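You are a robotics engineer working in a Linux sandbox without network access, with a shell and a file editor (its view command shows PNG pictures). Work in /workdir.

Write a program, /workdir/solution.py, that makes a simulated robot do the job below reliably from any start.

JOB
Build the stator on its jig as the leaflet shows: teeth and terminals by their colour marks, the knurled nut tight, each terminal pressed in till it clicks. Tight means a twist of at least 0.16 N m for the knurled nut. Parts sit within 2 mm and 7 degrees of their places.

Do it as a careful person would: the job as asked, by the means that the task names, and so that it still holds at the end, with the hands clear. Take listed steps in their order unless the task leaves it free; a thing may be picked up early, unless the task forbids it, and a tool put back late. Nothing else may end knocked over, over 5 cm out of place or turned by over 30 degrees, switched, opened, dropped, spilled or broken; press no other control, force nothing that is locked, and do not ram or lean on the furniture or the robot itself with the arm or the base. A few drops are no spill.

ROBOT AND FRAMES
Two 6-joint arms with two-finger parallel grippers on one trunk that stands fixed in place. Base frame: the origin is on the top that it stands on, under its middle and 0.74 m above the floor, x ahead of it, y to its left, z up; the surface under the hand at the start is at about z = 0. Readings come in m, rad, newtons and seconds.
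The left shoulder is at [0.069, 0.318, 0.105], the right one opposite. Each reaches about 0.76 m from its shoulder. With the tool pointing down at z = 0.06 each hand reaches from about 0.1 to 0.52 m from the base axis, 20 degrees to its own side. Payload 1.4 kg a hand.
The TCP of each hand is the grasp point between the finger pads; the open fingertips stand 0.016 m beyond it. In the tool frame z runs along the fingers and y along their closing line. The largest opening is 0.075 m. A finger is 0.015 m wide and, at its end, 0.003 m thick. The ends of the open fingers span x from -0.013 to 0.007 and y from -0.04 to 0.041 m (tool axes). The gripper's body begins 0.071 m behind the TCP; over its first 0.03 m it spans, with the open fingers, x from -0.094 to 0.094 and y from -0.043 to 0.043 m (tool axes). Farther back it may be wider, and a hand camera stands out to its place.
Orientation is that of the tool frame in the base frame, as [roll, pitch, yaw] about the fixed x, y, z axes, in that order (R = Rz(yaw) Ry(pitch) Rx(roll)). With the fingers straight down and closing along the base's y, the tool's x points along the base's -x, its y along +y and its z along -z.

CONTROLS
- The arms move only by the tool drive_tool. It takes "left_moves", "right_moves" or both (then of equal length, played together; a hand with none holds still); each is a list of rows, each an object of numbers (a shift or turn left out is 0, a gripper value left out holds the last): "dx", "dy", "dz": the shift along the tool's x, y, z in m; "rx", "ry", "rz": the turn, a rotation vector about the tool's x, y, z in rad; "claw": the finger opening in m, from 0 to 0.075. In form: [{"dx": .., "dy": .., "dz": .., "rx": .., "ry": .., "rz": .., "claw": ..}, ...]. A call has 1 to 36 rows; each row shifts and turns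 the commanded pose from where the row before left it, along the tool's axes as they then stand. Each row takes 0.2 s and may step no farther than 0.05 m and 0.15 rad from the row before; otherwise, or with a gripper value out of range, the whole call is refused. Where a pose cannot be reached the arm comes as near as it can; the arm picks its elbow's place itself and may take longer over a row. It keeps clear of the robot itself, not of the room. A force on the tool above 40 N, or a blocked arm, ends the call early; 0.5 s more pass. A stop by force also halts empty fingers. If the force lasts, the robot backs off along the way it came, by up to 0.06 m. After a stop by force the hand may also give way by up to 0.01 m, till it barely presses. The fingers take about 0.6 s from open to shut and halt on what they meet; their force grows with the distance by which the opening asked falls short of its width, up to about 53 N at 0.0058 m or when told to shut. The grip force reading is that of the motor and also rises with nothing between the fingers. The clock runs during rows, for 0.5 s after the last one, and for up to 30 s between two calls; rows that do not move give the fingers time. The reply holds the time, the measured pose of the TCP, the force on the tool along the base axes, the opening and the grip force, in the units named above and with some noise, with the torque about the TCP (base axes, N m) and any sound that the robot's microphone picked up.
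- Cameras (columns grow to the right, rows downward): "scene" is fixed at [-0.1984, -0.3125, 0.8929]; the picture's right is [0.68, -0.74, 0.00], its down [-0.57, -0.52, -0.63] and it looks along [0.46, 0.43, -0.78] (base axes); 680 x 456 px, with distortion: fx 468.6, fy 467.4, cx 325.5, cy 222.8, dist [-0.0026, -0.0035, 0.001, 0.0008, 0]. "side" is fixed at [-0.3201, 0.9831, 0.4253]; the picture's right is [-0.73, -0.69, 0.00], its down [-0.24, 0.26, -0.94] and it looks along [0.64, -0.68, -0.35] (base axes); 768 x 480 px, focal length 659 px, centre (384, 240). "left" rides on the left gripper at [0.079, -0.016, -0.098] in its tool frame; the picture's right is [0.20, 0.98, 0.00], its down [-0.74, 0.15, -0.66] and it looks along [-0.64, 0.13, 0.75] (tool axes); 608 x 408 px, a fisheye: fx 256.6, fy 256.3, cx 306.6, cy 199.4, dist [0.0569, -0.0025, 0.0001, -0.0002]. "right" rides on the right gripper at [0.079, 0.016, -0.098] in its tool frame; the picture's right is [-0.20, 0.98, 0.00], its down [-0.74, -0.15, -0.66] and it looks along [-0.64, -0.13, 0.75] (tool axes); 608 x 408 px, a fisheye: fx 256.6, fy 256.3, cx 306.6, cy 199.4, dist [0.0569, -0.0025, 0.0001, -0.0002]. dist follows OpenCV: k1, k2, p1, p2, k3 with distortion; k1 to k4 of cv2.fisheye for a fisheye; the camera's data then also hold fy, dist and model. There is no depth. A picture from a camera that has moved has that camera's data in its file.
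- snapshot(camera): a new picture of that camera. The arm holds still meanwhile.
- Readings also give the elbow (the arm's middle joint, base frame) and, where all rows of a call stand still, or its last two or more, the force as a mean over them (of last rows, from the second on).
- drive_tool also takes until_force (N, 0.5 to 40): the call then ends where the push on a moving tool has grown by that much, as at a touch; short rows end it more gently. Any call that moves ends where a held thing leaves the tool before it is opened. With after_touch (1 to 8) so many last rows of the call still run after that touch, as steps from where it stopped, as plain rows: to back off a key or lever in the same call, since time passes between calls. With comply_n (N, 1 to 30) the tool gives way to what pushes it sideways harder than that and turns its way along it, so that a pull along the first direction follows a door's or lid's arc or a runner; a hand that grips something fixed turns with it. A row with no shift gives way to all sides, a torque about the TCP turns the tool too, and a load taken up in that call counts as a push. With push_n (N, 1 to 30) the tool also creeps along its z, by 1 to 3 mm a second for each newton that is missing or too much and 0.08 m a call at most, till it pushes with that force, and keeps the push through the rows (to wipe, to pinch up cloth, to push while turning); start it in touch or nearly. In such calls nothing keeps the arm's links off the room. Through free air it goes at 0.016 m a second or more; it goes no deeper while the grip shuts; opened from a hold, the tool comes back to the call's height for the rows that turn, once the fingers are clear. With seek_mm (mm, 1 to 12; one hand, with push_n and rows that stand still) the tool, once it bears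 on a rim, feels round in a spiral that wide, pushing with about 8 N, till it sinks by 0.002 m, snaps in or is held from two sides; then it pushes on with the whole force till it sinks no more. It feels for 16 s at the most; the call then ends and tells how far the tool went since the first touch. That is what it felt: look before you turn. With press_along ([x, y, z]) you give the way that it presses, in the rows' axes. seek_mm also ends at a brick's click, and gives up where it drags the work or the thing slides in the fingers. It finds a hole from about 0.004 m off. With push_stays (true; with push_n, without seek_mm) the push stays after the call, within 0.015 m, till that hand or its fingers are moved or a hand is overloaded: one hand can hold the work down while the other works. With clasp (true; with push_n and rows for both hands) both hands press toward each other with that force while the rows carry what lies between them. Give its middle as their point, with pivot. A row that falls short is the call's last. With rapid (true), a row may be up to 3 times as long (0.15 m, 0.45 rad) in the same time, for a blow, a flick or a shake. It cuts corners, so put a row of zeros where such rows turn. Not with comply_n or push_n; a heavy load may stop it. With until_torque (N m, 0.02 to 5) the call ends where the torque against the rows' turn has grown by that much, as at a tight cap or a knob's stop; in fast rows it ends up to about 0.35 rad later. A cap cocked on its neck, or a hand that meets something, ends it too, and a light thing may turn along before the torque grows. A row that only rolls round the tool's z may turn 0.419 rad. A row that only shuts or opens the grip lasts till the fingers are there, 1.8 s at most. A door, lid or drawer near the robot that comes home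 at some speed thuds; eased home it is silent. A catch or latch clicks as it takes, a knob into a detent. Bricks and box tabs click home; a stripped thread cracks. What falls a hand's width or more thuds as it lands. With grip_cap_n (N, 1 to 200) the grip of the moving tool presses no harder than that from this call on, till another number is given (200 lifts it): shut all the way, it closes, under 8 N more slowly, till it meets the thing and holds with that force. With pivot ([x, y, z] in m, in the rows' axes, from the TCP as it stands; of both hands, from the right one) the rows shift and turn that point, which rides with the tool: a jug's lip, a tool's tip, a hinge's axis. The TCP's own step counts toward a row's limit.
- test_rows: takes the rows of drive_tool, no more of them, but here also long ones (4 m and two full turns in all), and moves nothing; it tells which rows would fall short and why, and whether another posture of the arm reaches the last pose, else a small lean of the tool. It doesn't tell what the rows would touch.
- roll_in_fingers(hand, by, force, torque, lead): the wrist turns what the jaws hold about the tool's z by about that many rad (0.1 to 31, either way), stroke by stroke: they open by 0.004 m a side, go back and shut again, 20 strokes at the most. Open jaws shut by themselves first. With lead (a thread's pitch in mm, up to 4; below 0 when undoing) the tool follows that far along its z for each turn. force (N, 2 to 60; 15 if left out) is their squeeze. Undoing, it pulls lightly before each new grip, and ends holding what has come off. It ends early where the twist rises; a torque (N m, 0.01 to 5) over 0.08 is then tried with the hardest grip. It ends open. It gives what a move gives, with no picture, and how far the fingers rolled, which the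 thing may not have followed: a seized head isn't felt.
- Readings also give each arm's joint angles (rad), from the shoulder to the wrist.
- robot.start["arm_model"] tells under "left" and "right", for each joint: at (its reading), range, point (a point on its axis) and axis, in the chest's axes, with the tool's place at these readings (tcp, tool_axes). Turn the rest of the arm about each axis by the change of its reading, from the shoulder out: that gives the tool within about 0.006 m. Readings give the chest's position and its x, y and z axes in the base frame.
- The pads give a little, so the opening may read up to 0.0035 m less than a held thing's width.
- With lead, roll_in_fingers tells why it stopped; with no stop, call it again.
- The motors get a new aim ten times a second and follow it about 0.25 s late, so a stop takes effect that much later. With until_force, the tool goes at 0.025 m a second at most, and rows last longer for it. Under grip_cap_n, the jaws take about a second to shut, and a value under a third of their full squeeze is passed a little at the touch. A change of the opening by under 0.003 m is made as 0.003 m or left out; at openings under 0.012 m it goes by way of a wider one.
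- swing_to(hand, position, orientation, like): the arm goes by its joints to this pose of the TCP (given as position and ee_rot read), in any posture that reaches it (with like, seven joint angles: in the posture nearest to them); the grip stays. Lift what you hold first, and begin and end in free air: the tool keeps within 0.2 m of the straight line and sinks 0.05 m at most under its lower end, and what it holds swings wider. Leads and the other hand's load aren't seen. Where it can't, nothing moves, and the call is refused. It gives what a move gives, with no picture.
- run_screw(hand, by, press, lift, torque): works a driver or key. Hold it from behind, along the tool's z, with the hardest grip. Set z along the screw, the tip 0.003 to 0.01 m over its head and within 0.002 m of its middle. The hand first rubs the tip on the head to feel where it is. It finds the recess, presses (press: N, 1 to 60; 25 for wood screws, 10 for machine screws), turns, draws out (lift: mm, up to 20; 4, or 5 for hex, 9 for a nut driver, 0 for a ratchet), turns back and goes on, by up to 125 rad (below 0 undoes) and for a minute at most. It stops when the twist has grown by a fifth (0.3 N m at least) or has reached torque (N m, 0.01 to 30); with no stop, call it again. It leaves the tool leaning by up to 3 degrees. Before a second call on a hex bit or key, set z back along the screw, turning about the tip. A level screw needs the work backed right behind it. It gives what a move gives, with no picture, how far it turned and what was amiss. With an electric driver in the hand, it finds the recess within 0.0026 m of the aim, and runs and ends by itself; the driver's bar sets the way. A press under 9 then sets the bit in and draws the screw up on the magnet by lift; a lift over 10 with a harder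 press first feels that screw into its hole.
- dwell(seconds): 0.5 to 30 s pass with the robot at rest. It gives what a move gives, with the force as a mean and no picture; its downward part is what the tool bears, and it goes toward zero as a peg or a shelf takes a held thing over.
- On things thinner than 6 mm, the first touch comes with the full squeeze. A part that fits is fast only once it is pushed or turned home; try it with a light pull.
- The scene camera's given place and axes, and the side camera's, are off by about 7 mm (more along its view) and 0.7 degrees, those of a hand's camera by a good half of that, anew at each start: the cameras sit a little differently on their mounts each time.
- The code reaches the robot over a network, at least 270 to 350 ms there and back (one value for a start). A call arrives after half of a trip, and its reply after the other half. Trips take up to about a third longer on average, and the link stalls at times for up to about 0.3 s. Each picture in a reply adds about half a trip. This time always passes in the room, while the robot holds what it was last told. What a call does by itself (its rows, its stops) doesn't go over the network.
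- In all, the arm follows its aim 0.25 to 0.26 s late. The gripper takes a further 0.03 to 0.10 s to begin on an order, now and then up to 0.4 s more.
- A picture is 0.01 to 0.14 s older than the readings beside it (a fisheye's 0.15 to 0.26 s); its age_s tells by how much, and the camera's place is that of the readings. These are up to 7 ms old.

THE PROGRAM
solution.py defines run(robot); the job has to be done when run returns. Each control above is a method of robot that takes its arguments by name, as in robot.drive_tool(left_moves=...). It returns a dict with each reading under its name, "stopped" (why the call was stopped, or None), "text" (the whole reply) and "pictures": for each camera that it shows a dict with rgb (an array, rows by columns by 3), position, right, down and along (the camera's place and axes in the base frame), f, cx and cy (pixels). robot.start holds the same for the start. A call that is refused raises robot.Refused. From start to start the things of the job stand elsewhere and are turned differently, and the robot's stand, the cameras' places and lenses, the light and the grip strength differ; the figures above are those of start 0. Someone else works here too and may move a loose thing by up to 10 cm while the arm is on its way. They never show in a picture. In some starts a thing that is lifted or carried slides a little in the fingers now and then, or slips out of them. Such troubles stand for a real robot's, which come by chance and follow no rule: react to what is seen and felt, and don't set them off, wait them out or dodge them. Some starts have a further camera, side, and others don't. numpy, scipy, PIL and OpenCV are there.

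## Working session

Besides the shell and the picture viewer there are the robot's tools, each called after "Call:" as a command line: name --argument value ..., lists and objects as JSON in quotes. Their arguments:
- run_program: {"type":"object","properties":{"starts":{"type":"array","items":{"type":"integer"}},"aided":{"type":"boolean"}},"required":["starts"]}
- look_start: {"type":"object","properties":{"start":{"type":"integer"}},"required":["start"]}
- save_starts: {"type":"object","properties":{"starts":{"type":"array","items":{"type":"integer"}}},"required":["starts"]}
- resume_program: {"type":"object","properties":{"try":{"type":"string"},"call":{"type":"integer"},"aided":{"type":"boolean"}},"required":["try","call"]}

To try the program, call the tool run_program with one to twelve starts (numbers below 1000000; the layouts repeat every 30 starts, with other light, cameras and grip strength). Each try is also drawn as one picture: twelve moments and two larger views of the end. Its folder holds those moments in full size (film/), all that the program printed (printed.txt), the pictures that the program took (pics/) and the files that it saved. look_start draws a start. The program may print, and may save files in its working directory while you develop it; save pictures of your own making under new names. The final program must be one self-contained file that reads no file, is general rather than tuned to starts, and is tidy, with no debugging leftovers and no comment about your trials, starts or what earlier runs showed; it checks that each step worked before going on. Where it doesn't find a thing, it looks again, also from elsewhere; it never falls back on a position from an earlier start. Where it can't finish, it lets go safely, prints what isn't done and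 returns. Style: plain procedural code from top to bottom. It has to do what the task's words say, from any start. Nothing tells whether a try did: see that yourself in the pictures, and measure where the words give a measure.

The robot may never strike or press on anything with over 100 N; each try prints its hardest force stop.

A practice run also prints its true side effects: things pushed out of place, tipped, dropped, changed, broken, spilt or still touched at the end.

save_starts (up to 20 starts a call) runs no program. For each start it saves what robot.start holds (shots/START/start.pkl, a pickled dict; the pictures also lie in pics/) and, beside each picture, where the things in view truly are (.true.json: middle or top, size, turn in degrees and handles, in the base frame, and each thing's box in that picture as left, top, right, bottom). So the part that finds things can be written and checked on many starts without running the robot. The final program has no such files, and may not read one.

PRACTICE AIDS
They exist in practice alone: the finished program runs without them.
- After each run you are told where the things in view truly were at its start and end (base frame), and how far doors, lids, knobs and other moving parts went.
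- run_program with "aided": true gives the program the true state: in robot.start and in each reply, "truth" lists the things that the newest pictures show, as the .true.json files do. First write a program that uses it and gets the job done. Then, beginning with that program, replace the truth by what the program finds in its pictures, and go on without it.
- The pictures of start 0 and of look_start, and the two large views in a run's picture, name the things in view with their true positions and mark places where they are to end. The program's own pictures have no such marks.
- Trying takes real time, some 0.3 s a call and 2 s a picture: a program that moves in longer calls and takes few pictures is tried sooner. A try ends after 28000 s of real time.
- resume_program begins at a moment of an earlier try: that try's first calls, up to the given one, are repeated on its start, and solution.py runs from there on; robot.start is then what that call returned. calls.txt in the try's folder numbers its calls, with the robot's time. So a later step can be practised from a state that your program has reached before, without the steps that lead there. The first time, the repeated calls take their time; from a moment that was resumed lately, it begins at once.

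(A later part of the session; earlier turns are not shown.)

```bash
cd /workdir && cat src/k_nut.py src/l_job.py src/h_planning.py dev/spy.py dev/main.py build.sh
```

```text
# ---------------------------------------------------------------- tightening the nut

PITCH, THREAD = 1.25 * MM, 7.5 * MM
STROKE = 1.7                   # how far the hand turns to either side
NUT_SEAT = shift(z=0.0153)     # on the board
NUT_HOLD = pinch(shift(z=0.0204)[None], [8], 0.0105, 0.0292)[0]['tool']


def round_nut(hand, seat, angle):
    """The tool's pose at the nut, turned clockwise by this angle from its middle position."""
    return shift(*seat[:3, 3]) @ rz(np.arctan2(*(inv(foot(hand)) @ seat)[[1, 0], 3]) - angle) @ NUT_HOLD


def board_error():
    """How far the board lies from its place, and how far it is turned."""
    off = untwist(inv(JIG['pose'] @ BOARD_PLACE) @ part_named('board')['pose'])
    return norm(off[:2]), off[5]


def swivel(robot, hand, angle, **options):
    """Turn the hand about the nut to this angle."""
    arm = ARM[hand]
    angles = np.linspace(arm['swivel'], angle, 2 + int(abs(angle - arm['swivel']) / 0.12))[1:]
    arm['swivel'] = angle
    return drive(robot, hand, joints_for(hand, round_nut(hand, arm['seat'], angles)), **options)


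def reach_nut(robot, hand, angle):
    """Bring the open hand round the nut."""
    arm = ARM[hand]
    arm.update(seat=part_named('board')['pose'] @ NUT_SEAT, swivel=angle)
    park(robot, other_hand(hand))
    travel(robot, hand, joints_for(hand, shift(z=HOVER) @ round_nut(hand, arm['seat'], angle)), 0.042)
    arm['seat'] = regard_board(hand, look(robot, hand))[1] @ NUT_SEAT
    glide(robot, hand, round_nut(hand, arm['seat'], angle), speed=0.04)


def grip_nut(robot, hand, angle):
    """Take the nut with the hand at this angle. Gives how high it stands over its seat."""
    arm, nut = ARM[hand], part_named('nut')
    if angle != arm['swivel']:
        swivel(robot, hand, angle)
    view = look(robot, hand)
    seat = regard_board(hand, view)[1] @ NUT_SEAT
    over = inv(part_named('board')['pose'] @ NUT_SEAT) @ nut['pose']
    seen, support = fit(nut['model'], seat @ shift(z=over[2, 3]), [view], [0.0005, 0.0005, 0.002, 0, 0, 0])
    dbg('nut', support, mm(inv(seat) @ seen))
    if support < 0.15:
        raise Mishap('the nut is not on its stud')
    height = (inv(seat) @ seen)[2, 3]
    nut['pose'], arm['seat'] = part_named('board')['pose'] @ NUT_SEAT @ shift(z=height), seen @ shift(z=-height)
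    home_in(robot, hand, round_nut(hand, arm['seat'], angle), 1.2 * MM)
    set_opening(robot, hand, 0.0)
    arm.update(holds=nut, grip=inv(here(hand)) @ arm['seat'] @ shift(z=height))
    return height


def release_nut(robot, hand):
    drive(robot, hand, ARM[hand]['aim'][None], touching=True)
    drive(robot, hand, ARM[hand]['joints'][None], touching=True)
    ARM[hand]['holds'] = None
    set_opening(robot, hand, 0.042)


def run_down(robot, hand):
    """Screw the nut down to just short of its seat. A push keeps the loose mandrel from turning along."""
    to_go, turned = THREAD / PITCH * 2 * np.pi - 0.4, board_error()[1]
    for _ in range(24):
        height = grip_nut(robot, hand, -STROKE)
        to_go = max(to_go, (height - 1.5 * MM) / PITCH * 2 * np.pi)
        if to_go <= 0 or abs(board_error()[1] - turned) > 0.15:
            return
        turned, stroke = board_error()[1], min(to_go, 2 * STROKE)
        swivel(robot, hand, stroke - STROKE, touching=True, push=15.0)
        to_go -= stroke
        release_nut(robot, hand)
    grip_nut(robot, hand, -STROKE)


def draw_up(robot, hand):
    """Turn the gripped nut on in small steps under a firm push, till the mandrel's friction on the jig gives way and the board follows.
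    That takes 0.0085 N m for each newton that the mandrel bears. False if the stroke ends first."""
    arm, angles = ARM[hand], [board_error()[1]] * 2
    while arm['swivel'] < STROKE:
        reply = swivel(robot, hand, arm['swivel'] + 0.07, touching=True, push=28.0)
        regard_board(hand, look(robot, hand))
        angles.append(board_error()[1])
        dbg('   draw', arm['swivel'], reply[hand + '_ft_force'], reply[hand + '_moment'][2], mm(inv(round_nut(hand, arm['seat'], arm['swivel'])) @ here(hand)))
        if np.sin(angles[-3] - angles[-1]) > 0.07:
            return reply[hand + '_ft_force'][2] > 18
    return False


def board_is_true(share=1.0):
    aside, turned = board_error()
    return aside < 0.8 * MM * share and abs(turned) < 0.014 * share


def true_board(robot, hand):
    """With the tight nut in the fingers, turn and shift the board to its place, easing the mandrel's weight off the jig."""
    arm = ARM[hand]
    swivel(robot, hand, np.clip(arm['swivel'] + board_error()[1], -STROKE, STROKE), touching=True)
    for _ in range(6):
        place, seen = regard_board(hand, look(robot, hand))
        if board_is_true(0.5) or abs(board_error()[1]) > 0.15:
            break
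        off = untwist(inv(seen) @ place) * [1, 1, 0, 0, 0, 1]
        glide(robot, hand, seen @ twist(off) @ inv(seen) @ tool_pose(hand, arm['aim']), speed=0.02, touching=True, push=-2.0)
    release_nut(robot, hand)
    regard_board(hand, look(robot, hand))


def tighten_nut(robot):
    hand = 'left' if JIG['pose'][1, 3] > 0 else 'right'
    reach_nut(robot, hand, -STROKE)
    run_down(robot, hand)
    checkpoint('run down')
    for _ in range(6):
        tight = draw_up(robot, hand)
        if tight:
            break
        release_nut(robot, hand)
        grip_nut(robot, hand, -STROKE)
    for _ in range(4):
        true_board(robot, hand)
        if board_is_true():
            break
        grip_nut(robot, hand, -board_error()[1] / 2)
    else:
        release_nut(robot, hand)
    glide(robot, hand, shift(z=HOVER) @ here(hand), speed=0.06)
    part_named('nut')['tight'] = tight
    checkpoint('tight')
    return tight


# ---------------------------------------------------------------- the job

def bring(robot, name, goals, lead_in, build_in):
    """Bring one thing of this name to one of the goals and build it in; that goal is struck off. False if it can't be done."""
    for _ in range(14):
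        try:
            if any(t['pose'] is None and t['near'] is not None for t in THINGS):
                search(robot)
            things = [t for t in THINGS if t['name'] == name and not t['fitted'] and t['pose'] is not None]
            if not things:
                search(robot)
                continue
            if things[0]['kind'] == 'terminal' and not things[0]['sure']:
                hand = look_across(robot, things[0])
                if hand:
                    inspect(robot, hand, things[0])
                things[0]['sure'] = True
            step = plan(things, goals, lead_in)
            if step is None:
                dbg('NO PLAN', name)
                return False
            hand, thing = step['hand'], step['thing']
            dbg('PLAN', hand, name, middle(thing).round(3), 'up' if is_upright(thing['pose']) else 'lying', int(step['grip'][1]), step['goal'], step['target'][:3, 3].round(3))
            pick(robot, step)
            if step['goal'] is None:
                put_down(robot, hand, step['target'])
                continue
            travel(robot, hand, joints_for(hand, step['target'] @ lead_in @ inv(ARM[hand]['grip'])))
            if build_in(robot, hand, step['target']):
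                let_go(robot, hand)
                thing.update(pose=goals.pop(step['goal']), fitted=True)
                checkpoint('fitted ' + name)
                return True
            dbg('FAILED')
            return False
        except Mishap as mishap:
            print(mishap)
            dbg('MISHAP', mishap)
    return False


def run_job(robot):
    for colour in (RED, YELLOW, BLUE):
        goals = [JIG['pose'] @ rz(angle) @ shift(0.039, 0, 0.0154) for angle in POCKET_ANGLES[MARK_COLOURS == colour]]
        goals = [g for g in goals if not any(t['fitted'] and norm(t['pose'] - g) < 0.01 for t in THINGS)]
        while goals:
            if not bring(robot, COLOUR_NAMES[colour] + ' tooth', goals, shift(0.025, 0, 0.025), fit_tooth):
                return
    jig, board = JIG['pose'], part_named('board')
    for name, goals, lead_in, build_in in (
            ('sleeve', jig @ rz(np.pi / 2 + around(2)) @ shift(z=0.024), shift(z=0.064), fit_sleeve),
            ('mandrel', jig @ rz(around(12)) @ shift(z=0.024), shift(z=0.064), fit_mandrel),
            ('board', [jig @ BOARD_PLACE @ rz(0.06)], shift(z=0.042), fit_board)):
        if not part_named(name)['fitted'] and not bring(robot, name, list(goals), lead_in, build_in):
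            return
    if not part_named('nut')['fitted'] and not bring(robot, 'nut', list(board['pose'] @ NUT_SEAT @ shift(z=THREAD) @ rz(around(12))), shift(z=0.025), fit_nut):
        return
    if not part_named('nut').get('tight') and not tighten_nut(robot):
        return
    for colour in (BLUE, YELLOW, RED):
        name = COLOUR_NAMES[colour] + ' terminal'
        if not part_named(name)['fitted'] and not bring(robot, name, list(board['pose'] @ SOCKETS[colour] @ shift(z=0.0035) @ rz(around(24))), shift(-0.025, 0, 0.02), fit_terminal):
            return
# ---------------------------------------------------------------- grips, and which hand takes a thing where

HOVER = 0.025
ELBOW_ROOM = 0.012    # how much wider than a thing the fingers open to take it
TOOTH_FACES = [(0, 0, 0.0127, 0.01, 0.0255), (np.pi, 0, 0.0087, 0.012, 0.0146),    # turn, offset, top, depth and width of a hold on each side
               (np.pi / 2, 0.002, 0.0127, 0.017, 0.0214), (-np.pi / 2, 0.002, 0.0127, 0.017, 0.0214)]
PAD = np.array([(x, 0, 15.7 - up) for up in range(30) for x in np.arange(6.7, -4.2 - 0.92 * up, -0.9)]) * MM


def pinch(places, degrees, depth, width, cost=0.0, best=15, final=True):
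    """Grips that reach depth down from the top of each place and close along its y, tilted about that line."""
    tilts = np.radians(degrees)
    turned = DOWN @ ry(-tilts)
    pads = apply(turned, PAD)
    lowest = pads[..., 2].min(1)
    aside = np.average(pads[..., 0], 1, pads[..., 2] < lowest[:, None] + depth)
    tools = compose(places, shift(-aside, 0, -depth - lowest) @ turned)
    costs = np.resize(cost + 0.4 * (tilts - np.radians(best)) ** 2, len(tools))
    return [dict(tool=tool, width=width, cost=c, final=final) for tool, c in zip(tools, costs)]


def list_grips(kind):
    """The ways to hold a kind of thing; only the final ones will do to build it in."""
    tilts, both = np.arange(-20, 55, 10), rz(around(2))
    if kind == 'tooth':
        head = shift(z=0.0605)
        return (pinch(head @ rz(np.pi / 2) @ both, np.arange(-5, 40, 10), 0.0095, 0.0129)
                + pinch(head @ rz(np.pi / 2) @ both, [-50, -40, -30, -20, 45, 55, 65], 0.0105, 0.0129, final=False)
                + pinch(head @ both, np.arange(-55, 70, 10), 0.0105, 0.0143, 0.1, final=False)
                + [grip for up, x, top, depth, width in TOOTH_FACES
                   for grip in pinch(shift(x, 0, 0.036) @ rz(up) @ ry(np.pi / 2) @ shift(z=top) @ both, np.arange(-50, 55, 10), depth, width, 0.15, final=False)])
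    if kind == 'sleeve':
        return (pinch(both @ shift(0.074, 0, 0.03), tilts, 0.02, 0.014) + pinch(both @ shift(0.074, 0, 0.03) @ rz(np.pi), tilts, 0.02, 0.014)
                + pinch(compose(rz(around(12)) @ shift(0, 0.0558, 0.03), both), tilts, 0.02, 0.0063, 0.1, final=False))
    if kind == 'mandrel':
        return pinch(shift(z=0.0645) @ rz(around(12)), tilts, 0.011, 0.0228)
    if kind == 'board':
        return pinch(shift(z=0.0153) @ rz(around(24)), tilts, 0.0105, 0.0362)
    if kind == 'nut':
        return pinch(shift(z=0.0204) @ rz(around(12)), [0], 0.013, 0.0292, best=0) + pinch(shift(z=0.0204) @ rz(around(12)), tilts, 0.013, 0.0292, final=False)
    belly = shift(-0.006, 0, 0.0205) @ ry(-np.pi / 2)
    return pinch(belly @ rz(np.pi), [44, 47, 50], 0.0105, 0.0117, best=50) + pinch(belly @ both, np.arange(-25, 40, 10), 0.0105, 0.0117, final=False)


def usable_grips(thing):
    """The grips at which the hand touches the thing with its pads alone, as arrays."""
    model = thing['model']
    if 'grips' not in model:
        grips = [g for g in list_grips(thing['kind']) for balls in [np.r_[hand_balls(g['width'] + 3 * MM), hand_balls(g['width'] + ELBOW_ROOM + 3 * MM)]]
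                 if gap_to([dict(model=model, pose=inv(g['tool']))], balls[None, :, :3], balls[:, 3])[0] > 0]
        model['grips'] = {key: np.array([g[key] for g in grips]) for key in grips[0]}
    return model['grips']


def ease(q):
    """How far a posture is from the joints' limits, from the stretched arm and from one so folded that the hand meets it."""
    folded = q[..., 2] + 0.51 * q[..., 3] + 0.25 * np.exp(-q[..., 5] ** 2)
    return np.minimum(slack(q), np.nan_to_num(np.minimum(q[..., 2] - 0.42, 3.22 - folded), nan=-1.0))


def free_spots(thing, count=45):
    """Poses, spread over the table, in which a thing could be set down for a while."""
    cells = grid(np.arange(0.13, 0.47, 0.015), JIG['pose'][1, 3] + np.arange(-0.5, 0.5, 0.015), [0.005])
    radius = norm(thing['model']['hull'][:, :2], axis=1).max() + (0.04 if thing['kind'] in ('tooth', 'terminal') else 0.015)
    room = gap_to(surroundings(thing), cells[:, None], enough=radius + 0.02) - radius
    cells, room = cells[room > min(0, room.max() - 0.01)], room[room > min(0, room.max() - 0.01)]
    chosen = [room.argmax()]
    while len(chosen) < min(count, len(cells)):
        chosen.append((norm(cells[:, None] - cells[chosen], axis=2).min(1) + room).argmax())
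    rests = [FALLEN_TERMINAL if thing['kind'] == 'terminal' else np.eye(4)]
    if thing['kind'] == 'tooth' and not is_upright(thing['pose']):
        rests.append(max((lying(*side) for side in TOOTH_SIDES), key=lambda rest: rest[2, :3] @ thing['pose'][2, :3]))
    return compose(shift(*cells[chosen, :2].T), compose(rz(around(12)), np.array(rests)))


def reach_costs(hand, ways, grips):
    """The cost of each grip at each place (poses on the way there, the place itself last), and the postures."""
    q = joints_for(hand, ways[:, :, None] @ grips['tool'])
    room = ease(q).min(1)
    return np.where(room > 0.03, grips['cost'] / 2 + 0.4 * np.clip(1 - room / 0.2, 0, 1) ** 2, np.inf), q


def crowding(hand, q, widths, bodies, least):
    """The cost of coming near to other things with the hand in these postures (steps x grips x joints)."""
    gaps = np.zeros(len(widths))
    for width in set(widths):
        these = widths == width
        gaps[these] = clearance(hand, q[:, these].reshape(-1, 6), width, bodies, floor=-0.006).reshape(len(q), -1).min(0)
    return np.where(gaps > least, 0.6 * np.clip(1 - (gaps - least) / 0.008, 0, 1) ** 2, np.inf)


def plan(things, goals, lead_in, hands=tuple(SIDE)):
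    """The first carry on the cheapest way to bring one of these like things to one of the goals, by way of the table if need be."""
    grips, hover = usable_grips(things[0]), shift(z=np.array([HOVER, HOVER / 2, 0]))
    for stops in (np.zeros((0, 4, 4)), None):
        stops = free_spots(min(things, key=lambda t: t['pose'][2, 2])) if stops is None else stops
        rests = np.r_[[t['pose'] for t in things], stops]
        ways = np.r_[hover @ rests[:, None], [[goal @ lead_in, hover[0] @ goal, goal] for goal in goals]]
        places, ends = ways[:, -1, :3, 3], np.arange(len(ways)) >= len(rests)
        costs, postures = map(np.array, zip(*[reach_costs(hand, ways, grips) for hand in SIDE]))
        costs[:, ends] += np.where(grips['final'], 0, np.inf) + np.array([0 if hand in hands else np.inf for hand in SIDE])[:, None, None]
        costs += np.array([0.5 * norm(places - foot(hand)[:3, 3], axis=1) for hand in SIDE])[..., None]
        for i, thing in enumerate(things):
            costs[:, i] += 0.7 * thing['failures']
            for h, g in thing['shunned']:
                costs[h, i, g] += 1.5
        checked = set()
        while (steps := cheapest_chain(costs, ends, len(things))):
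            thing, fresh = things[steps[0][1]], {(h, node) for h, a, b, _ in steps for node in (a, b)} - checked
            if not fresh:
                h, _, node, g = steps[0]
                if len(steps) == 1 and steps_cost(costs, steps) > 2.2 and not len(stops):
                    break
                return dict(thing=thing, hand=list(SIDE)[h], grip=(h, g), tool=grips['tool'][g], width=grips['width'][g], room=ELBOW_ROOM,
                            target=ways[node, -1], goal=node - len(rests) if ends[node] else None)
            for h, node in fresh:
                usable = np.isfinite(costs[h, node])
                costs[h, node, usable] += crowding(list(SIDE)[h], postures[h, node][:, usable], grips['width'][usable] + ELBOW_ROOM * (not ends[node]),
                                                   surroundings(thing), -0.5 * MM if ends[node] else 1.5 * MM)
            checked |= fresh
    return None


def steps_cost(costs, steps):
    return sum(costs[h, a, g] + costs[h, b, g] for h, a, b, g in steps)


def cheapest_chain(costs, ends, starts):
    """Carries (hand, from, to, grip) from one of the first places to an end; costs are by hand, place and grip."""
    to_go = np.where(ends, 0.0, np.inf)
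    for _ in range(4):
        onward = (costs + to_go[:, None])[:, starts:]
        total = 1 + costs + onward.min(1, keepdims=True)
        to_go = np.where(ends, 0.0, total.min((0, 2)))
    node, steps = to_go[:starts].argmin(), []
    while np.isfinite(to_go[node]) and not ends[node] and len(steps) < 5:
        h, g = np.unravel_index(total[:, node].argmin(), total[:, node].shape)
        steps.append((h, node, starts + onward[h, :, g].argmin(), g))
        node = steps[-1][2]
    return steps
import pickle, time, os, json
np.set_printoptions(precision=4, suppress=True, linewidth=200)
_LOG=open('debug.txt','w',buffering=1)
def dbg(*a):
    print(f'[{SPY.n}]',*[round(float(x),3) if isinstance(x,(float,np.floating)) else x for x in a],file=_LOG)
def mm(T):
    v=untwist(T); return f"({' '.join(f'{x*1e3:.1f}' for x in v[:3])} | {' '.join(f'{x:.1f}' for x in np.degrees(v[3:]))})"
class Spy:
    def __init__(s,robot):
        global SPY; SPY=s
        s.r=robot; s.start=robot.start; s.Refused=robot.Refused; s.n=0; s.log=[]; s.servo=[]; s.last=robot.start; s.loud=False; s.truth=None
    def __getattr__(s,name):
        def call(**k):
            r=getattr(s.r,name)(**k); s.n+=1
            if name=='snapshot':
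                h=k['camera']; s.log.append(dict(h=h,pic=r['pictures'][h],truth=r.get('truth'),r=s.last,name='',n=s.n,state=state())); s.truth=r.get('truth')
            else:
                if 't' in r: s.last=r
                extra={a:b for a,b in r.items() if not a.startswith(('left_','right_','chest')) and 'joints allow' not in a and a not in ('t','text','pictures','truth','stops so far') and b is not None}
                if extra or s.loud:
                    h=k.get('hand') or ('left' if 'left_moves' in k else 'right')
                    dbg('  call',name,h,{a:b for a,b in k.items() if 'moves' not in a},'t',r.get('t'),'F',r.get(h+'_ft_force'),'w',r.get(h+'_grip_width'),extra)
            return r
        return call
def state():
    return dict(n=SPY.n,t=SPY.last.get('t'),ERROR={h:e.copy() for h,e in ERROR.items()},WHITE=dict(WHITE),LENS=dict(LENS),jig=JIG['pose'],
        things=[{k:v for k,v in t.items() if k!='model'} for t in THINGS],leaflet=LEAFLET['pose'],
        arm={h:dict(a,reply=None,holds=None if a['holds'] is None else [t is a['holds'] for t in THINGS].index(True)) for h,a in ARM.items()})
def restore(S):
    ERROR.update(S['ERROR']); WHITE.update(S['WHITE']); LENS.update(S['LENS']); JIG['pose']=S['jig']; LEAFLET['pose']=S['leaflet']
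    if not THINGS: list_things()
    for t,u in zip(THINGS,S['things']): t.update(u)
    FIXTURES[:]=robot_fixtures()+[JIG,LEAFLET]; CRUISE['height']=OVER_TEETH
    for h,a in S['arm'].items(): ARM[h].update(a,holds=None if a['holds'] is None else THINGS[a['holds']])
def checkpoint(name):
    pickle.dump(state(),open(f'ck_{SPY.n}.pkl','wb')); dbg('== checkpoint',name,'t',SPY.last.get('t'))
def resumed():
    """state of the run that is being resumed, if any: the checkpoint whose arm postures match"""
    import glob
    if SPY.start.get('t',9)<1: return False
    r=SPY.r.dwell(seconds=0.5); best=(9,None,None)
    for f in sorted(glob.glob('/workdir/runs/*/ck_*.pkl')):
        S=pickle.load(open(f,'rb'))
        d=sum(np.abs(read_joints(r,h)-S['arm'][h]['joints']).sum() for h in SIDE)+0.01*abs(S.get('t',r['t']-5)-r['t'])
        if d<best[0]: best=(d,f,S)
    S=best[2]; restore(S); SPY.n=S['n']+1; SPY.last=r; dbg('resumed',best[:2])
    for h in SIDE:
        ARM[h].setdefault('sent',ARM[h]['aim']); ARM[h].setdefault('adrift',False); note(r,h)
    return True
def save_log(): pickle.dump(SPY.log,open('log.pkl','wb')); pickle.dump(SPY.servo,open('servo.pkl','wb'))
def truths(names=('nut','board','mandrel')):
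    T=SPY.truth or []
    T=T['things'] if isinstance(T,dict) else T
    return ' '.join(f"{t['name'].split()[-1 if 'terminal' not in t['name'] else 0]}{t['centre']}{t['yaw']:.0f}/{t['tilt']}" for t in T if any(n in t['name'] for n in names))
def run(robot):
    robot=Spy(robot)
    try:
        if not resumed():
            survey(robot); checkpoint('survey')
            dbg('missing',[t['name'] for t in THINGS if t['pose'] is None])
        run_job(robot)
    except Exception:
        import traceback; dbg(traceback.format_exc())
    finally:
        dbg('END t',SPY.last.get('t')); save_log()
#!/bin/bash
cd /workdir; cat src/[a-y]_*.py "$@" > solution.py; python3 -m py_compile solution.py && wc -l solution.py
```

```bash
cd /workdir && cat src/a_geometry.py src/b_models.py src/g_survey.py
```

```text
import cv2
import numpy as np
from scipy.linalg import block_diag
from scipy.optimize import least_squares
from scipy.spatial import ConvexHull
from scipy.spatial.transform import Rotation

inv, norm = np.linalg.inv, np.linalg.norm
MM = 0.001


# ---------------------------------------------------------------- poses (4 x 4, may be stacked)

def turn(axis, angle):
    c, s = np.cos(angle), np.sin(angle)
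    T = np.zeros(np.shape(angle) + (4, 4)) + np.eye(4)
    i, j = (axis + 1) % 3, (axis + 2) % 3
    T[..., i, i], T[..., i, j], T[..., j, i], T[..., j, j] = c, -s, s, c
    return T


def rx(angle):
    return turn(0, angle)


def ry(angle):
    return turn(1, angle)


def rz(angle):
    return turn(2, angle)


def shift(x=0.0, y=0.0, z=0.0):
    p = np.stack(np.broadcast_arrays(x, y, z), -1)
    T = np.zeros(p.shape[:-1] + (4, 4)) + np.eye(4)
    T[..., :3, 3] = p
    return T


def twist(v):
    """The pose for a shift and a rotation vector."""
    T = shift(*v[:3])
    T[..., :3, :3] = Rotation.from_rotvec(np.array(v[3:6]).T).as_matrix()
    return T


def untwist(T):
    return np.concatenate([T[..., :3, 3], Rotation.from_matrix(T[..., :3, :3]).as_rotvec()], -1)


def apply(T, points):
    return points @ np.swapaxes(T[..., :3, :3], -1, -2) + (T[..., None, :3, 3] if T.ndim > 2 else T[:3, 3])


def unit(v):
    return v / (norm(v, axis=-1, keepdims=True) + 1e-12)


def grid(*axes):
    return np.stack(np.meshgrid(*axes, indexing='ij'), -1).reshape(-1, len(axes))


def compose(A, B):
    """Every pose of A times every pose of B."""
    return (A.reshape(-1, 1, 4, 4) @ B.reshape(1, -1, 4, 4)).reshape(-1, 4, 4)


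def around(count):
    return np.arange(count) * 2 * np.pi / count


DOWN = ry(np.pi)


# ---------------------------------------------------------------- the arms

SIDE = {'left': 1.0, 'right': -1.0}
LOW = np.array([-2.583, -1.536, 0.035, -1.536, 0.035, -2.059])
HIGH = np.array([3.019, 2.059, 3.054, 1.536, 3.107, 2.059])
WRIST_TO_TCP = shift(0.044, 0, 0.1662)


def foot(hand):
    return shift(0.06, 0.3 * SIDE[hand])


def links(hand, q):
    """The frames of shoulder, elbow, wrist pitch, wrist centre and tool."""
    s, q = SIDE[hand], np.moveaxis(q, -1, 0)
    shoulder = foot(hand) @ rz(-s * q[0]) @ shift(0.02, 0, 0.105) @ ry(q[1])
    elbow = shoulder @ shift(z=0.264) @ ry(q[2] - np.pi / 2)
    pitch = elbow @ shift(0.245, 0, 0.06) @ ry(q[3] - np.pi / 2)
    wrist = pitch @ shift(z=-0.074) @ rx(s * (q[4] - np.pi / 2))
    return shoulder, elbow, pitch, wrist, wrist @ rz(s * q[5]) @ DOWN @ WRIST_TO_TCP


def forward(hand, q):
    return links(hand, q)[-1]


def inverse(hand, T):
    """The joint angles for a tool pose; NaN where it is too far."""
    s = SIDE[hand]
    wrist = inv(foot(hand) @ shift(z=0.105)) @ T @ inv(WRIST_TO_TCP)
    x, y, z = np.moveaxis(wrist[..., :3, 3], -1, 0)
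    heading = np.arctan2(y, x)
    M = rz(-heading) @ wrist @ DOWN
    pitch = np.arctan2(M[..., 0, 2], M[..., 2, 2])
    r, z = np.hypot(x, y) - 0.02 + 0.074 * np.sin(pitch), z + 0.074 * np.cos(pitch)
    a, b, d = 0.264, np.hypot(0.245, 0.06), np.hypot(r, z)
    with np.errstate(invalid='ignore'):
        q2 = np.arctan2(r, z) - np.arccos((a * a + d * d - b * b) / (2 * a * d))
        q3 = np.arccos((d * d - a * a - b * b) / (2 * a * b)) + np.arctan2(0.06, 0.245)
    q5 = np.pi / 2 - s * np.arcsin(np.clip(M[..., 1, 2], -1, 1))
    q6 = s * np.arctan2(M[..., 1, 0], M[..., 1, 1])
    return np.stack([-s * heading, q2, q3, pitch + np.pi - q2 - q3, q5, q6], -1)


def slack(q):
    """How far the nearest joint is from its limit; below 0 out of reach."""
    return np.nan_to_num(np.minimum(q - LOW, HIGH - q).min(-1), nan=-1.0)


# ---------------------------------------------------------------- shapes of the things (in mm)

RED, YELLOW, BLUE, COPPER, BRASS, GREEN, STEEL, DARK, METAL, PAPER, BACKGROUND = range(11)
COLOUR_NAMES = ('red', 'yellow', 'blue')
TINT = np.array([[170, 42, 38], [195, 155, 35], [38, 78, 165], [115, 58, 28], [135, 95, 35],
                 [30, 100, 52], [90, 90, 90], [42, 42, 42], [125, 125, 125], [220, 220, 220], [140, 140, 140]], float)


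def box(x0, x1, half_y, z0, z1):
    return grid([x0, x1], [-half_y, half_y], [z0, z1])


def lathe(profile, x=0.0, y=0.0, sides=40):
    """The corners of a round body from (radius, height) pairs."""
    return np.array([[x + r * np.cos(a), y + r * np.sin(a), z] for r, z in profile for a in around(sides) + np.pi / sides])


def rod(radius, z0, z1, x=0.0, y=0.0, sides=32):
    return lathe([(radius, z0), (radius, z1)], x, y, sides)


def ring(profile, sides):
    corners = lathe(profile, sides=sides).reshape(len(profile), sides, 3)
    return [np.r_[corners[:, i - 1], corners[:, i]] for i in range(sides)]


def shape(solids, step=1.5 * MM):
    """Convex solids (corners, material) as planes, with sample points on their edges and faces."""
    planes, edges, owner, skin = [], [], [], []
    rng = np.random.default_rng(0)
    for index, (corners, material) in enumerate(solids):
        hull = ConvexHull(np.array(corners, float) * MM)
        normals = hull.equations[:, :3]
        planes.append(np.unique(hull.equations.round(6), axis=0))
        for k, simplex in enumerate(hull.simplices):
            for j, other in enumerate(hull.neighbors[k]):
                if other > k and normals[k] @ normals[other] < 0.99999:
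                    a, b = hull.points[np.delete(simplex, j)]
                    count = max(1, int(norm(b - a) / step + 0.5))
                    edges += [(a + (b - a) * (i + 0.5) / count, (b - a) / count, normals[k], normals[other]) for i in range(count)]
                    owner += [index] * count
            a, b, c = hull.points[simplex]
            count = int(norm(np.cross(b - a, c - a)) / 2 / (2.5 * step) ** 2 + rng.random())
            skin += [(*(w @ hull.points[simplex]), *normals[k], material) for w in rng.dirichlet([1, 1, 1], count)]
    most = max(map(len, planes))
    skin = np.array(skin)
    return dict(planes=np.array([np.resize(p, (most, 4)) for p in planes]), edges=np.array(edges), owner=np.array(owner),
                material=np.array([m for _, m in solids] + [BACKGROUND]), corners=[np.array(c, float) * MM for c, _ in solids],
                skin=skin[:, :3], normals=skin[:, 3:6], paint=skin[:, 6].astype(int), patch=(2.5 * step) ** 2)


def first_hit(model, eye, rays):
    """Which solid each ray meets first (-1: none), and after how many ray lengths."""
    planes = model['planes']
    slope = (rays @ planes[..., :3].reshape(-1, 3).T).reshape(len(rays), *planes.shape[:2])
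    t = -(planes[..., 3] + planes[..., :3] @ eye) / np.where(np.abs(slope) < 1e-12, 1e-12, slope)
    enter, leave = np.where(slope < 0, t, 0).max(2), np.where(slope >= 0, t, np.inf).min(2)
    enter = np.where(enter < leave, enter, np.inf)
    return np.where(np.isfinite(enter.min(1)), enter.argmin(1), -1), enter.min(1)



SIGHT_LINES = unit(grid(*[np.arange(-2, 3)] * 3)[np.abs(grid(*[np.arange(-2, 3)] * 3)).max(1) == 2])


def part(solids, step=1.5 * MM, count=260):
    """A shape with a few points on its outside, and how much of each shows along every line of sight."""
    model = shape(solids, step)
    planes, lifted = model['planes'], model['skin'] + 0.2 * MM * model['normals']
    bare = np.nonzero((np.einsum('spk,nk->nsp', planes[..., :3], lifted) + planes[..., 3]).max(2).min(1) > 0)[0]
    bare = np.random.default_rng(0).permutation(bare)
    share = np.minimum(1, count / 3 / np.bincount(model['paint'][bare]).clip(1))[model['paint'][bare]]
    chosen = np.random.default_rng(1).random(len(bare)) < share
    bare, area = bare[chosen], model['patch'] / share[chosen]
    dots, normals = model['skin'][bare], model['normals'][bare]
    shows = []
    for line in SIGHT_LINES:
        alike = [model['material'][first_hit(model, line, dots + 1.2 * MM * aside - line)[0]] == model['paint'][bare]
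                 for aside in np.linalg.svd(line[None])[2][[1, 2, 1, 2]] * [[1], [1], [-1], [-1]]]
        shows.append(area * np.maximum(normals @ line, 0) * (first_hit(model, line, dots - line)[1] > 0.9995) * np.mean(alike, 0) ** 3)
    corners = np.concatenate(model['corners'])
    extremes = corners[np.unique((corners @ SIGHT_LINES.T).argmax(0))]
    return dict(model, dots=dots, paint=model['paint'][bare], shows=np.array(shows, np.float32), hull=extremes,
                outer=np.r_[extremes, dots[::2]], middle=(corners.min(0) + corners.max(0)) / 2)


def tooth(colour):
    """A wound tooth, its foot at the origin and its back toward x."""
    back = [(np.sqrt(51.74 ** 2 - y * y) - 39, y, z) for y in np.linspace(-12.75, 12.75, 7) for z in (8.6, 48.2)]
    coil = [(x, side * (1.7 + 4 * np.cos(a)), z + up * 4 * np.sin(a))
            for x in (-4.4, 4.45) for side in (1, -1) for z, up in ((52, 1), (5.3, -1)) for a in (0, 0.5, 1, 1.57)]
    return part([(box(-8.7, -6.4, 7.3, 8.6, 48.2), STEEL), (np.r_[back, grid([6.45], [-11.6, 11.6], [8.6, 48.2])], STEEL),
                 (box(-6.4, -4.4, 7.1, 0, 60.5), colour), (box(4.45, 6.45, 7.2, 0, 60.5), colour),
                 (box(0.75, 4.45, 7.2, 58.7, 60.5), colour), (coil, COPPER)])


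def sleeve():
    handles = [np.r_[box(58 * s, 84 * s, 7, 8, 28), box(58 * s, 84 * s, 5, 6, 30), box(58 * s, 86 * s, 5, 8, 28)] for s in (1, -1)]
    return part([(c, METAL) for c in ring([(52.7, 0), (59, 0), (59, 29), (58, 30), (52.7, 30)], 36)] + [(c, DARK) for c in handles], 3 * MM)


def mandrel():
    return part([(lathe([(29.3, 0), (29.3, 50.5), (28.3, 51.5)]), STEEL),
                 (lathe([(11.4, 51.5), (11.4, 63.5), (10.4, 64.5)], sides=24), METAL), (rod(3.5, 64.5, 82, sides=12), METAL)], 2 * MM)


SOCKETS = {colour: rz(np.radians(angle)) @ shift(0.035) for colour, angle in ((RED, 180), (YELLOW, -60), (BLUE, 60))}


def board():
    sockets = [(rod(6.75, 2, 11.5, *T[:2, 3] / MM, 20), colour) for colour, T in SOCKETS.items()]
    return part([(rod(46.7, 0, 2, sides=48), GREEN), (rod(18.1, 2, 15.3), DARK)] + sockets)


def nut():
    return part([(lathe([(13.4, 4.5), (14.6, 5.7), (14.6, 19.2), (13.4, 20.4)], sides=32), BRASS), (rod(11.2, 0, 4.5), STEEL)])


def terminal(colour):
    """A terminal, the tip of its long pin at the origin."""
    return part([(lathe([(5.85, 8), (5.85, 29), (4.85, 30)], sides=20), colour),
                 (lathe([(1.6, 0), (2.4, 0.8), (2.4, 8)], sides=12), BRASS), (rod(2.1, 30, 34.6, sides=12), BRASS)], 0.8 * MM)
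# ---------------------------------------------------------------- the survey

SWEEP = [(1.1, 0.16, 0.16, 0.0), (0.3, 0.16, 0.16, 0.0), (-0.45, 0.16, 0.16, 0.0), (-1.2, 0.16, 0.16, 0.0),
         (-1.0, 0.3, 0.21, 0.3), (-0.35, 0.3, 0.21, 0.3), (0.3, 0.3, 0.21, 0.3), (0.95, 0.3, 0.21, 0.3)]


def calibration_postures(hand, jig, count):
    """Postures as unlike one another as can be, from which the hand's camera sees the jig."""
    facing = -SIDE[hand] * np.arctan2(*(inv(foot(hand)) @ jig)[[1, 0], 3])
    q = np.random.default_rng(0).uniform([facing - 0.8, -0.6, 0.5, -0.2, 0.8, -1.9], [facing + 0.8, 1.0, 2.3, 1.46, 2.35, 1.9], (30000, 6))
    tool = forward(hand, q)
    camera = tool @ mount(hand)
    distance = norm(camera[:, :3, 3] - jig[:3, 3], axis=1)
    fair = (camera[:, 2, 3] > 0.5 * distance) & (tool[:, 2, 2] < -0.6) & (tool[:, 2, 3] < 0.3) & (tool[:, 1, 3] * SIDE[hand] > -0.08)
    q, camera, distance = q[fair], camera[fair], distance[fair]
    fair = sample(cv2.erode(open_pixels(hand, 0.075), np.ones((25, 25))), project(apply(inv(camera) @ jig, MARKS))).sum(1) > 10.5
    q, distance = q[fair], distance[fair]
    fair = clearance(hand, q, 0.075, FIXTURES, rough=True, floor=OVER_ALL - 0.02) > 0.02
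    q = q[fair][np.argsort(distance[fair])[:120]]
    chosen = list(q[:1])
    while 0 < len(chosen) < count:
        chosen.append(q[norm((q[:, None] - chosen) * [1, 1, 1, 1, 1.3, 0.5], axis=2).min(1).argmax()])
    return sorted(chosen, key=lambda q: q[5])


def robot_fixtures():
    feet = [body([(rod(42, 0, 110, sides=16), DARK), (box(-45, 30, 102, 0, 8), DARK)], foot(hand)) for hand in SIDE]
    return [body([(rod(55, 0, 600, sides=16), DARK)], np.eye(4))] + feet


def survey(robot):
    """Look over the table with both hand cameras, find the jig and calibrate the arms on it."""
    FIXTURES[:] = robot_fixtures() + [body([(box(465, 700, 900, 0, 450), DARK)], np.eye(4))]
    for hand in SIDE:
        note(robot.start, hand, guided=True)
    for hand in SIDE:
        glide(robot, hand, tool_pose(hand, posture(hand, -ARM[hand]['aim'][0], 0.24, 0.19, 0.2)), speed=0.15, opening=0.075)
    views = []
    park(robot, 'right')
    for hand in SIDE:
        for place in SWEEP:
            travel(robot, hand, posture(hand, *place))
            views.append(look(robot, hand))
    tools = {hand: measure_fingertips(hand, [v for v in views if v['hand'] == hand])[0] for hand in SIDE}
    for view in views:
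        view['marks'] = find_marks(view)
    if not any(view['marks'] for view in views):
        return None, views
    jig, _ = calibrate(views, tools)
    for hand in SIDE:
        for goal in calibration_postures(hand, jig, 7):
            travel(robot, hand, goal)
            views.append(look(robot, hand))
            views[-1]['marks'] = find_marks(views[-1])
        park(robot, hand)
    jig, misfit = calibrate(views, tools)
    balance_colours([develop(view) for view in views], jig)
    print(f'jig at {jig[:2, 3].round(3)}, calibrated to {misfit:.2f} px')
    views = [develop(view) for view in views]
    JIG['pose'], LEAFLET['pose'] = jig, find_leaflet(views, jig)
    FIXTURES[:] = robot_fixtures() + [JIG, FIXTURES[-1] if LEAFLET['pose'] is None else LEAFLET]
    list_things()
    find_things(views, jig[:2, 3], TABLE)
    CRUISE['height'] = OVER_TEETH
    return jig, views
```

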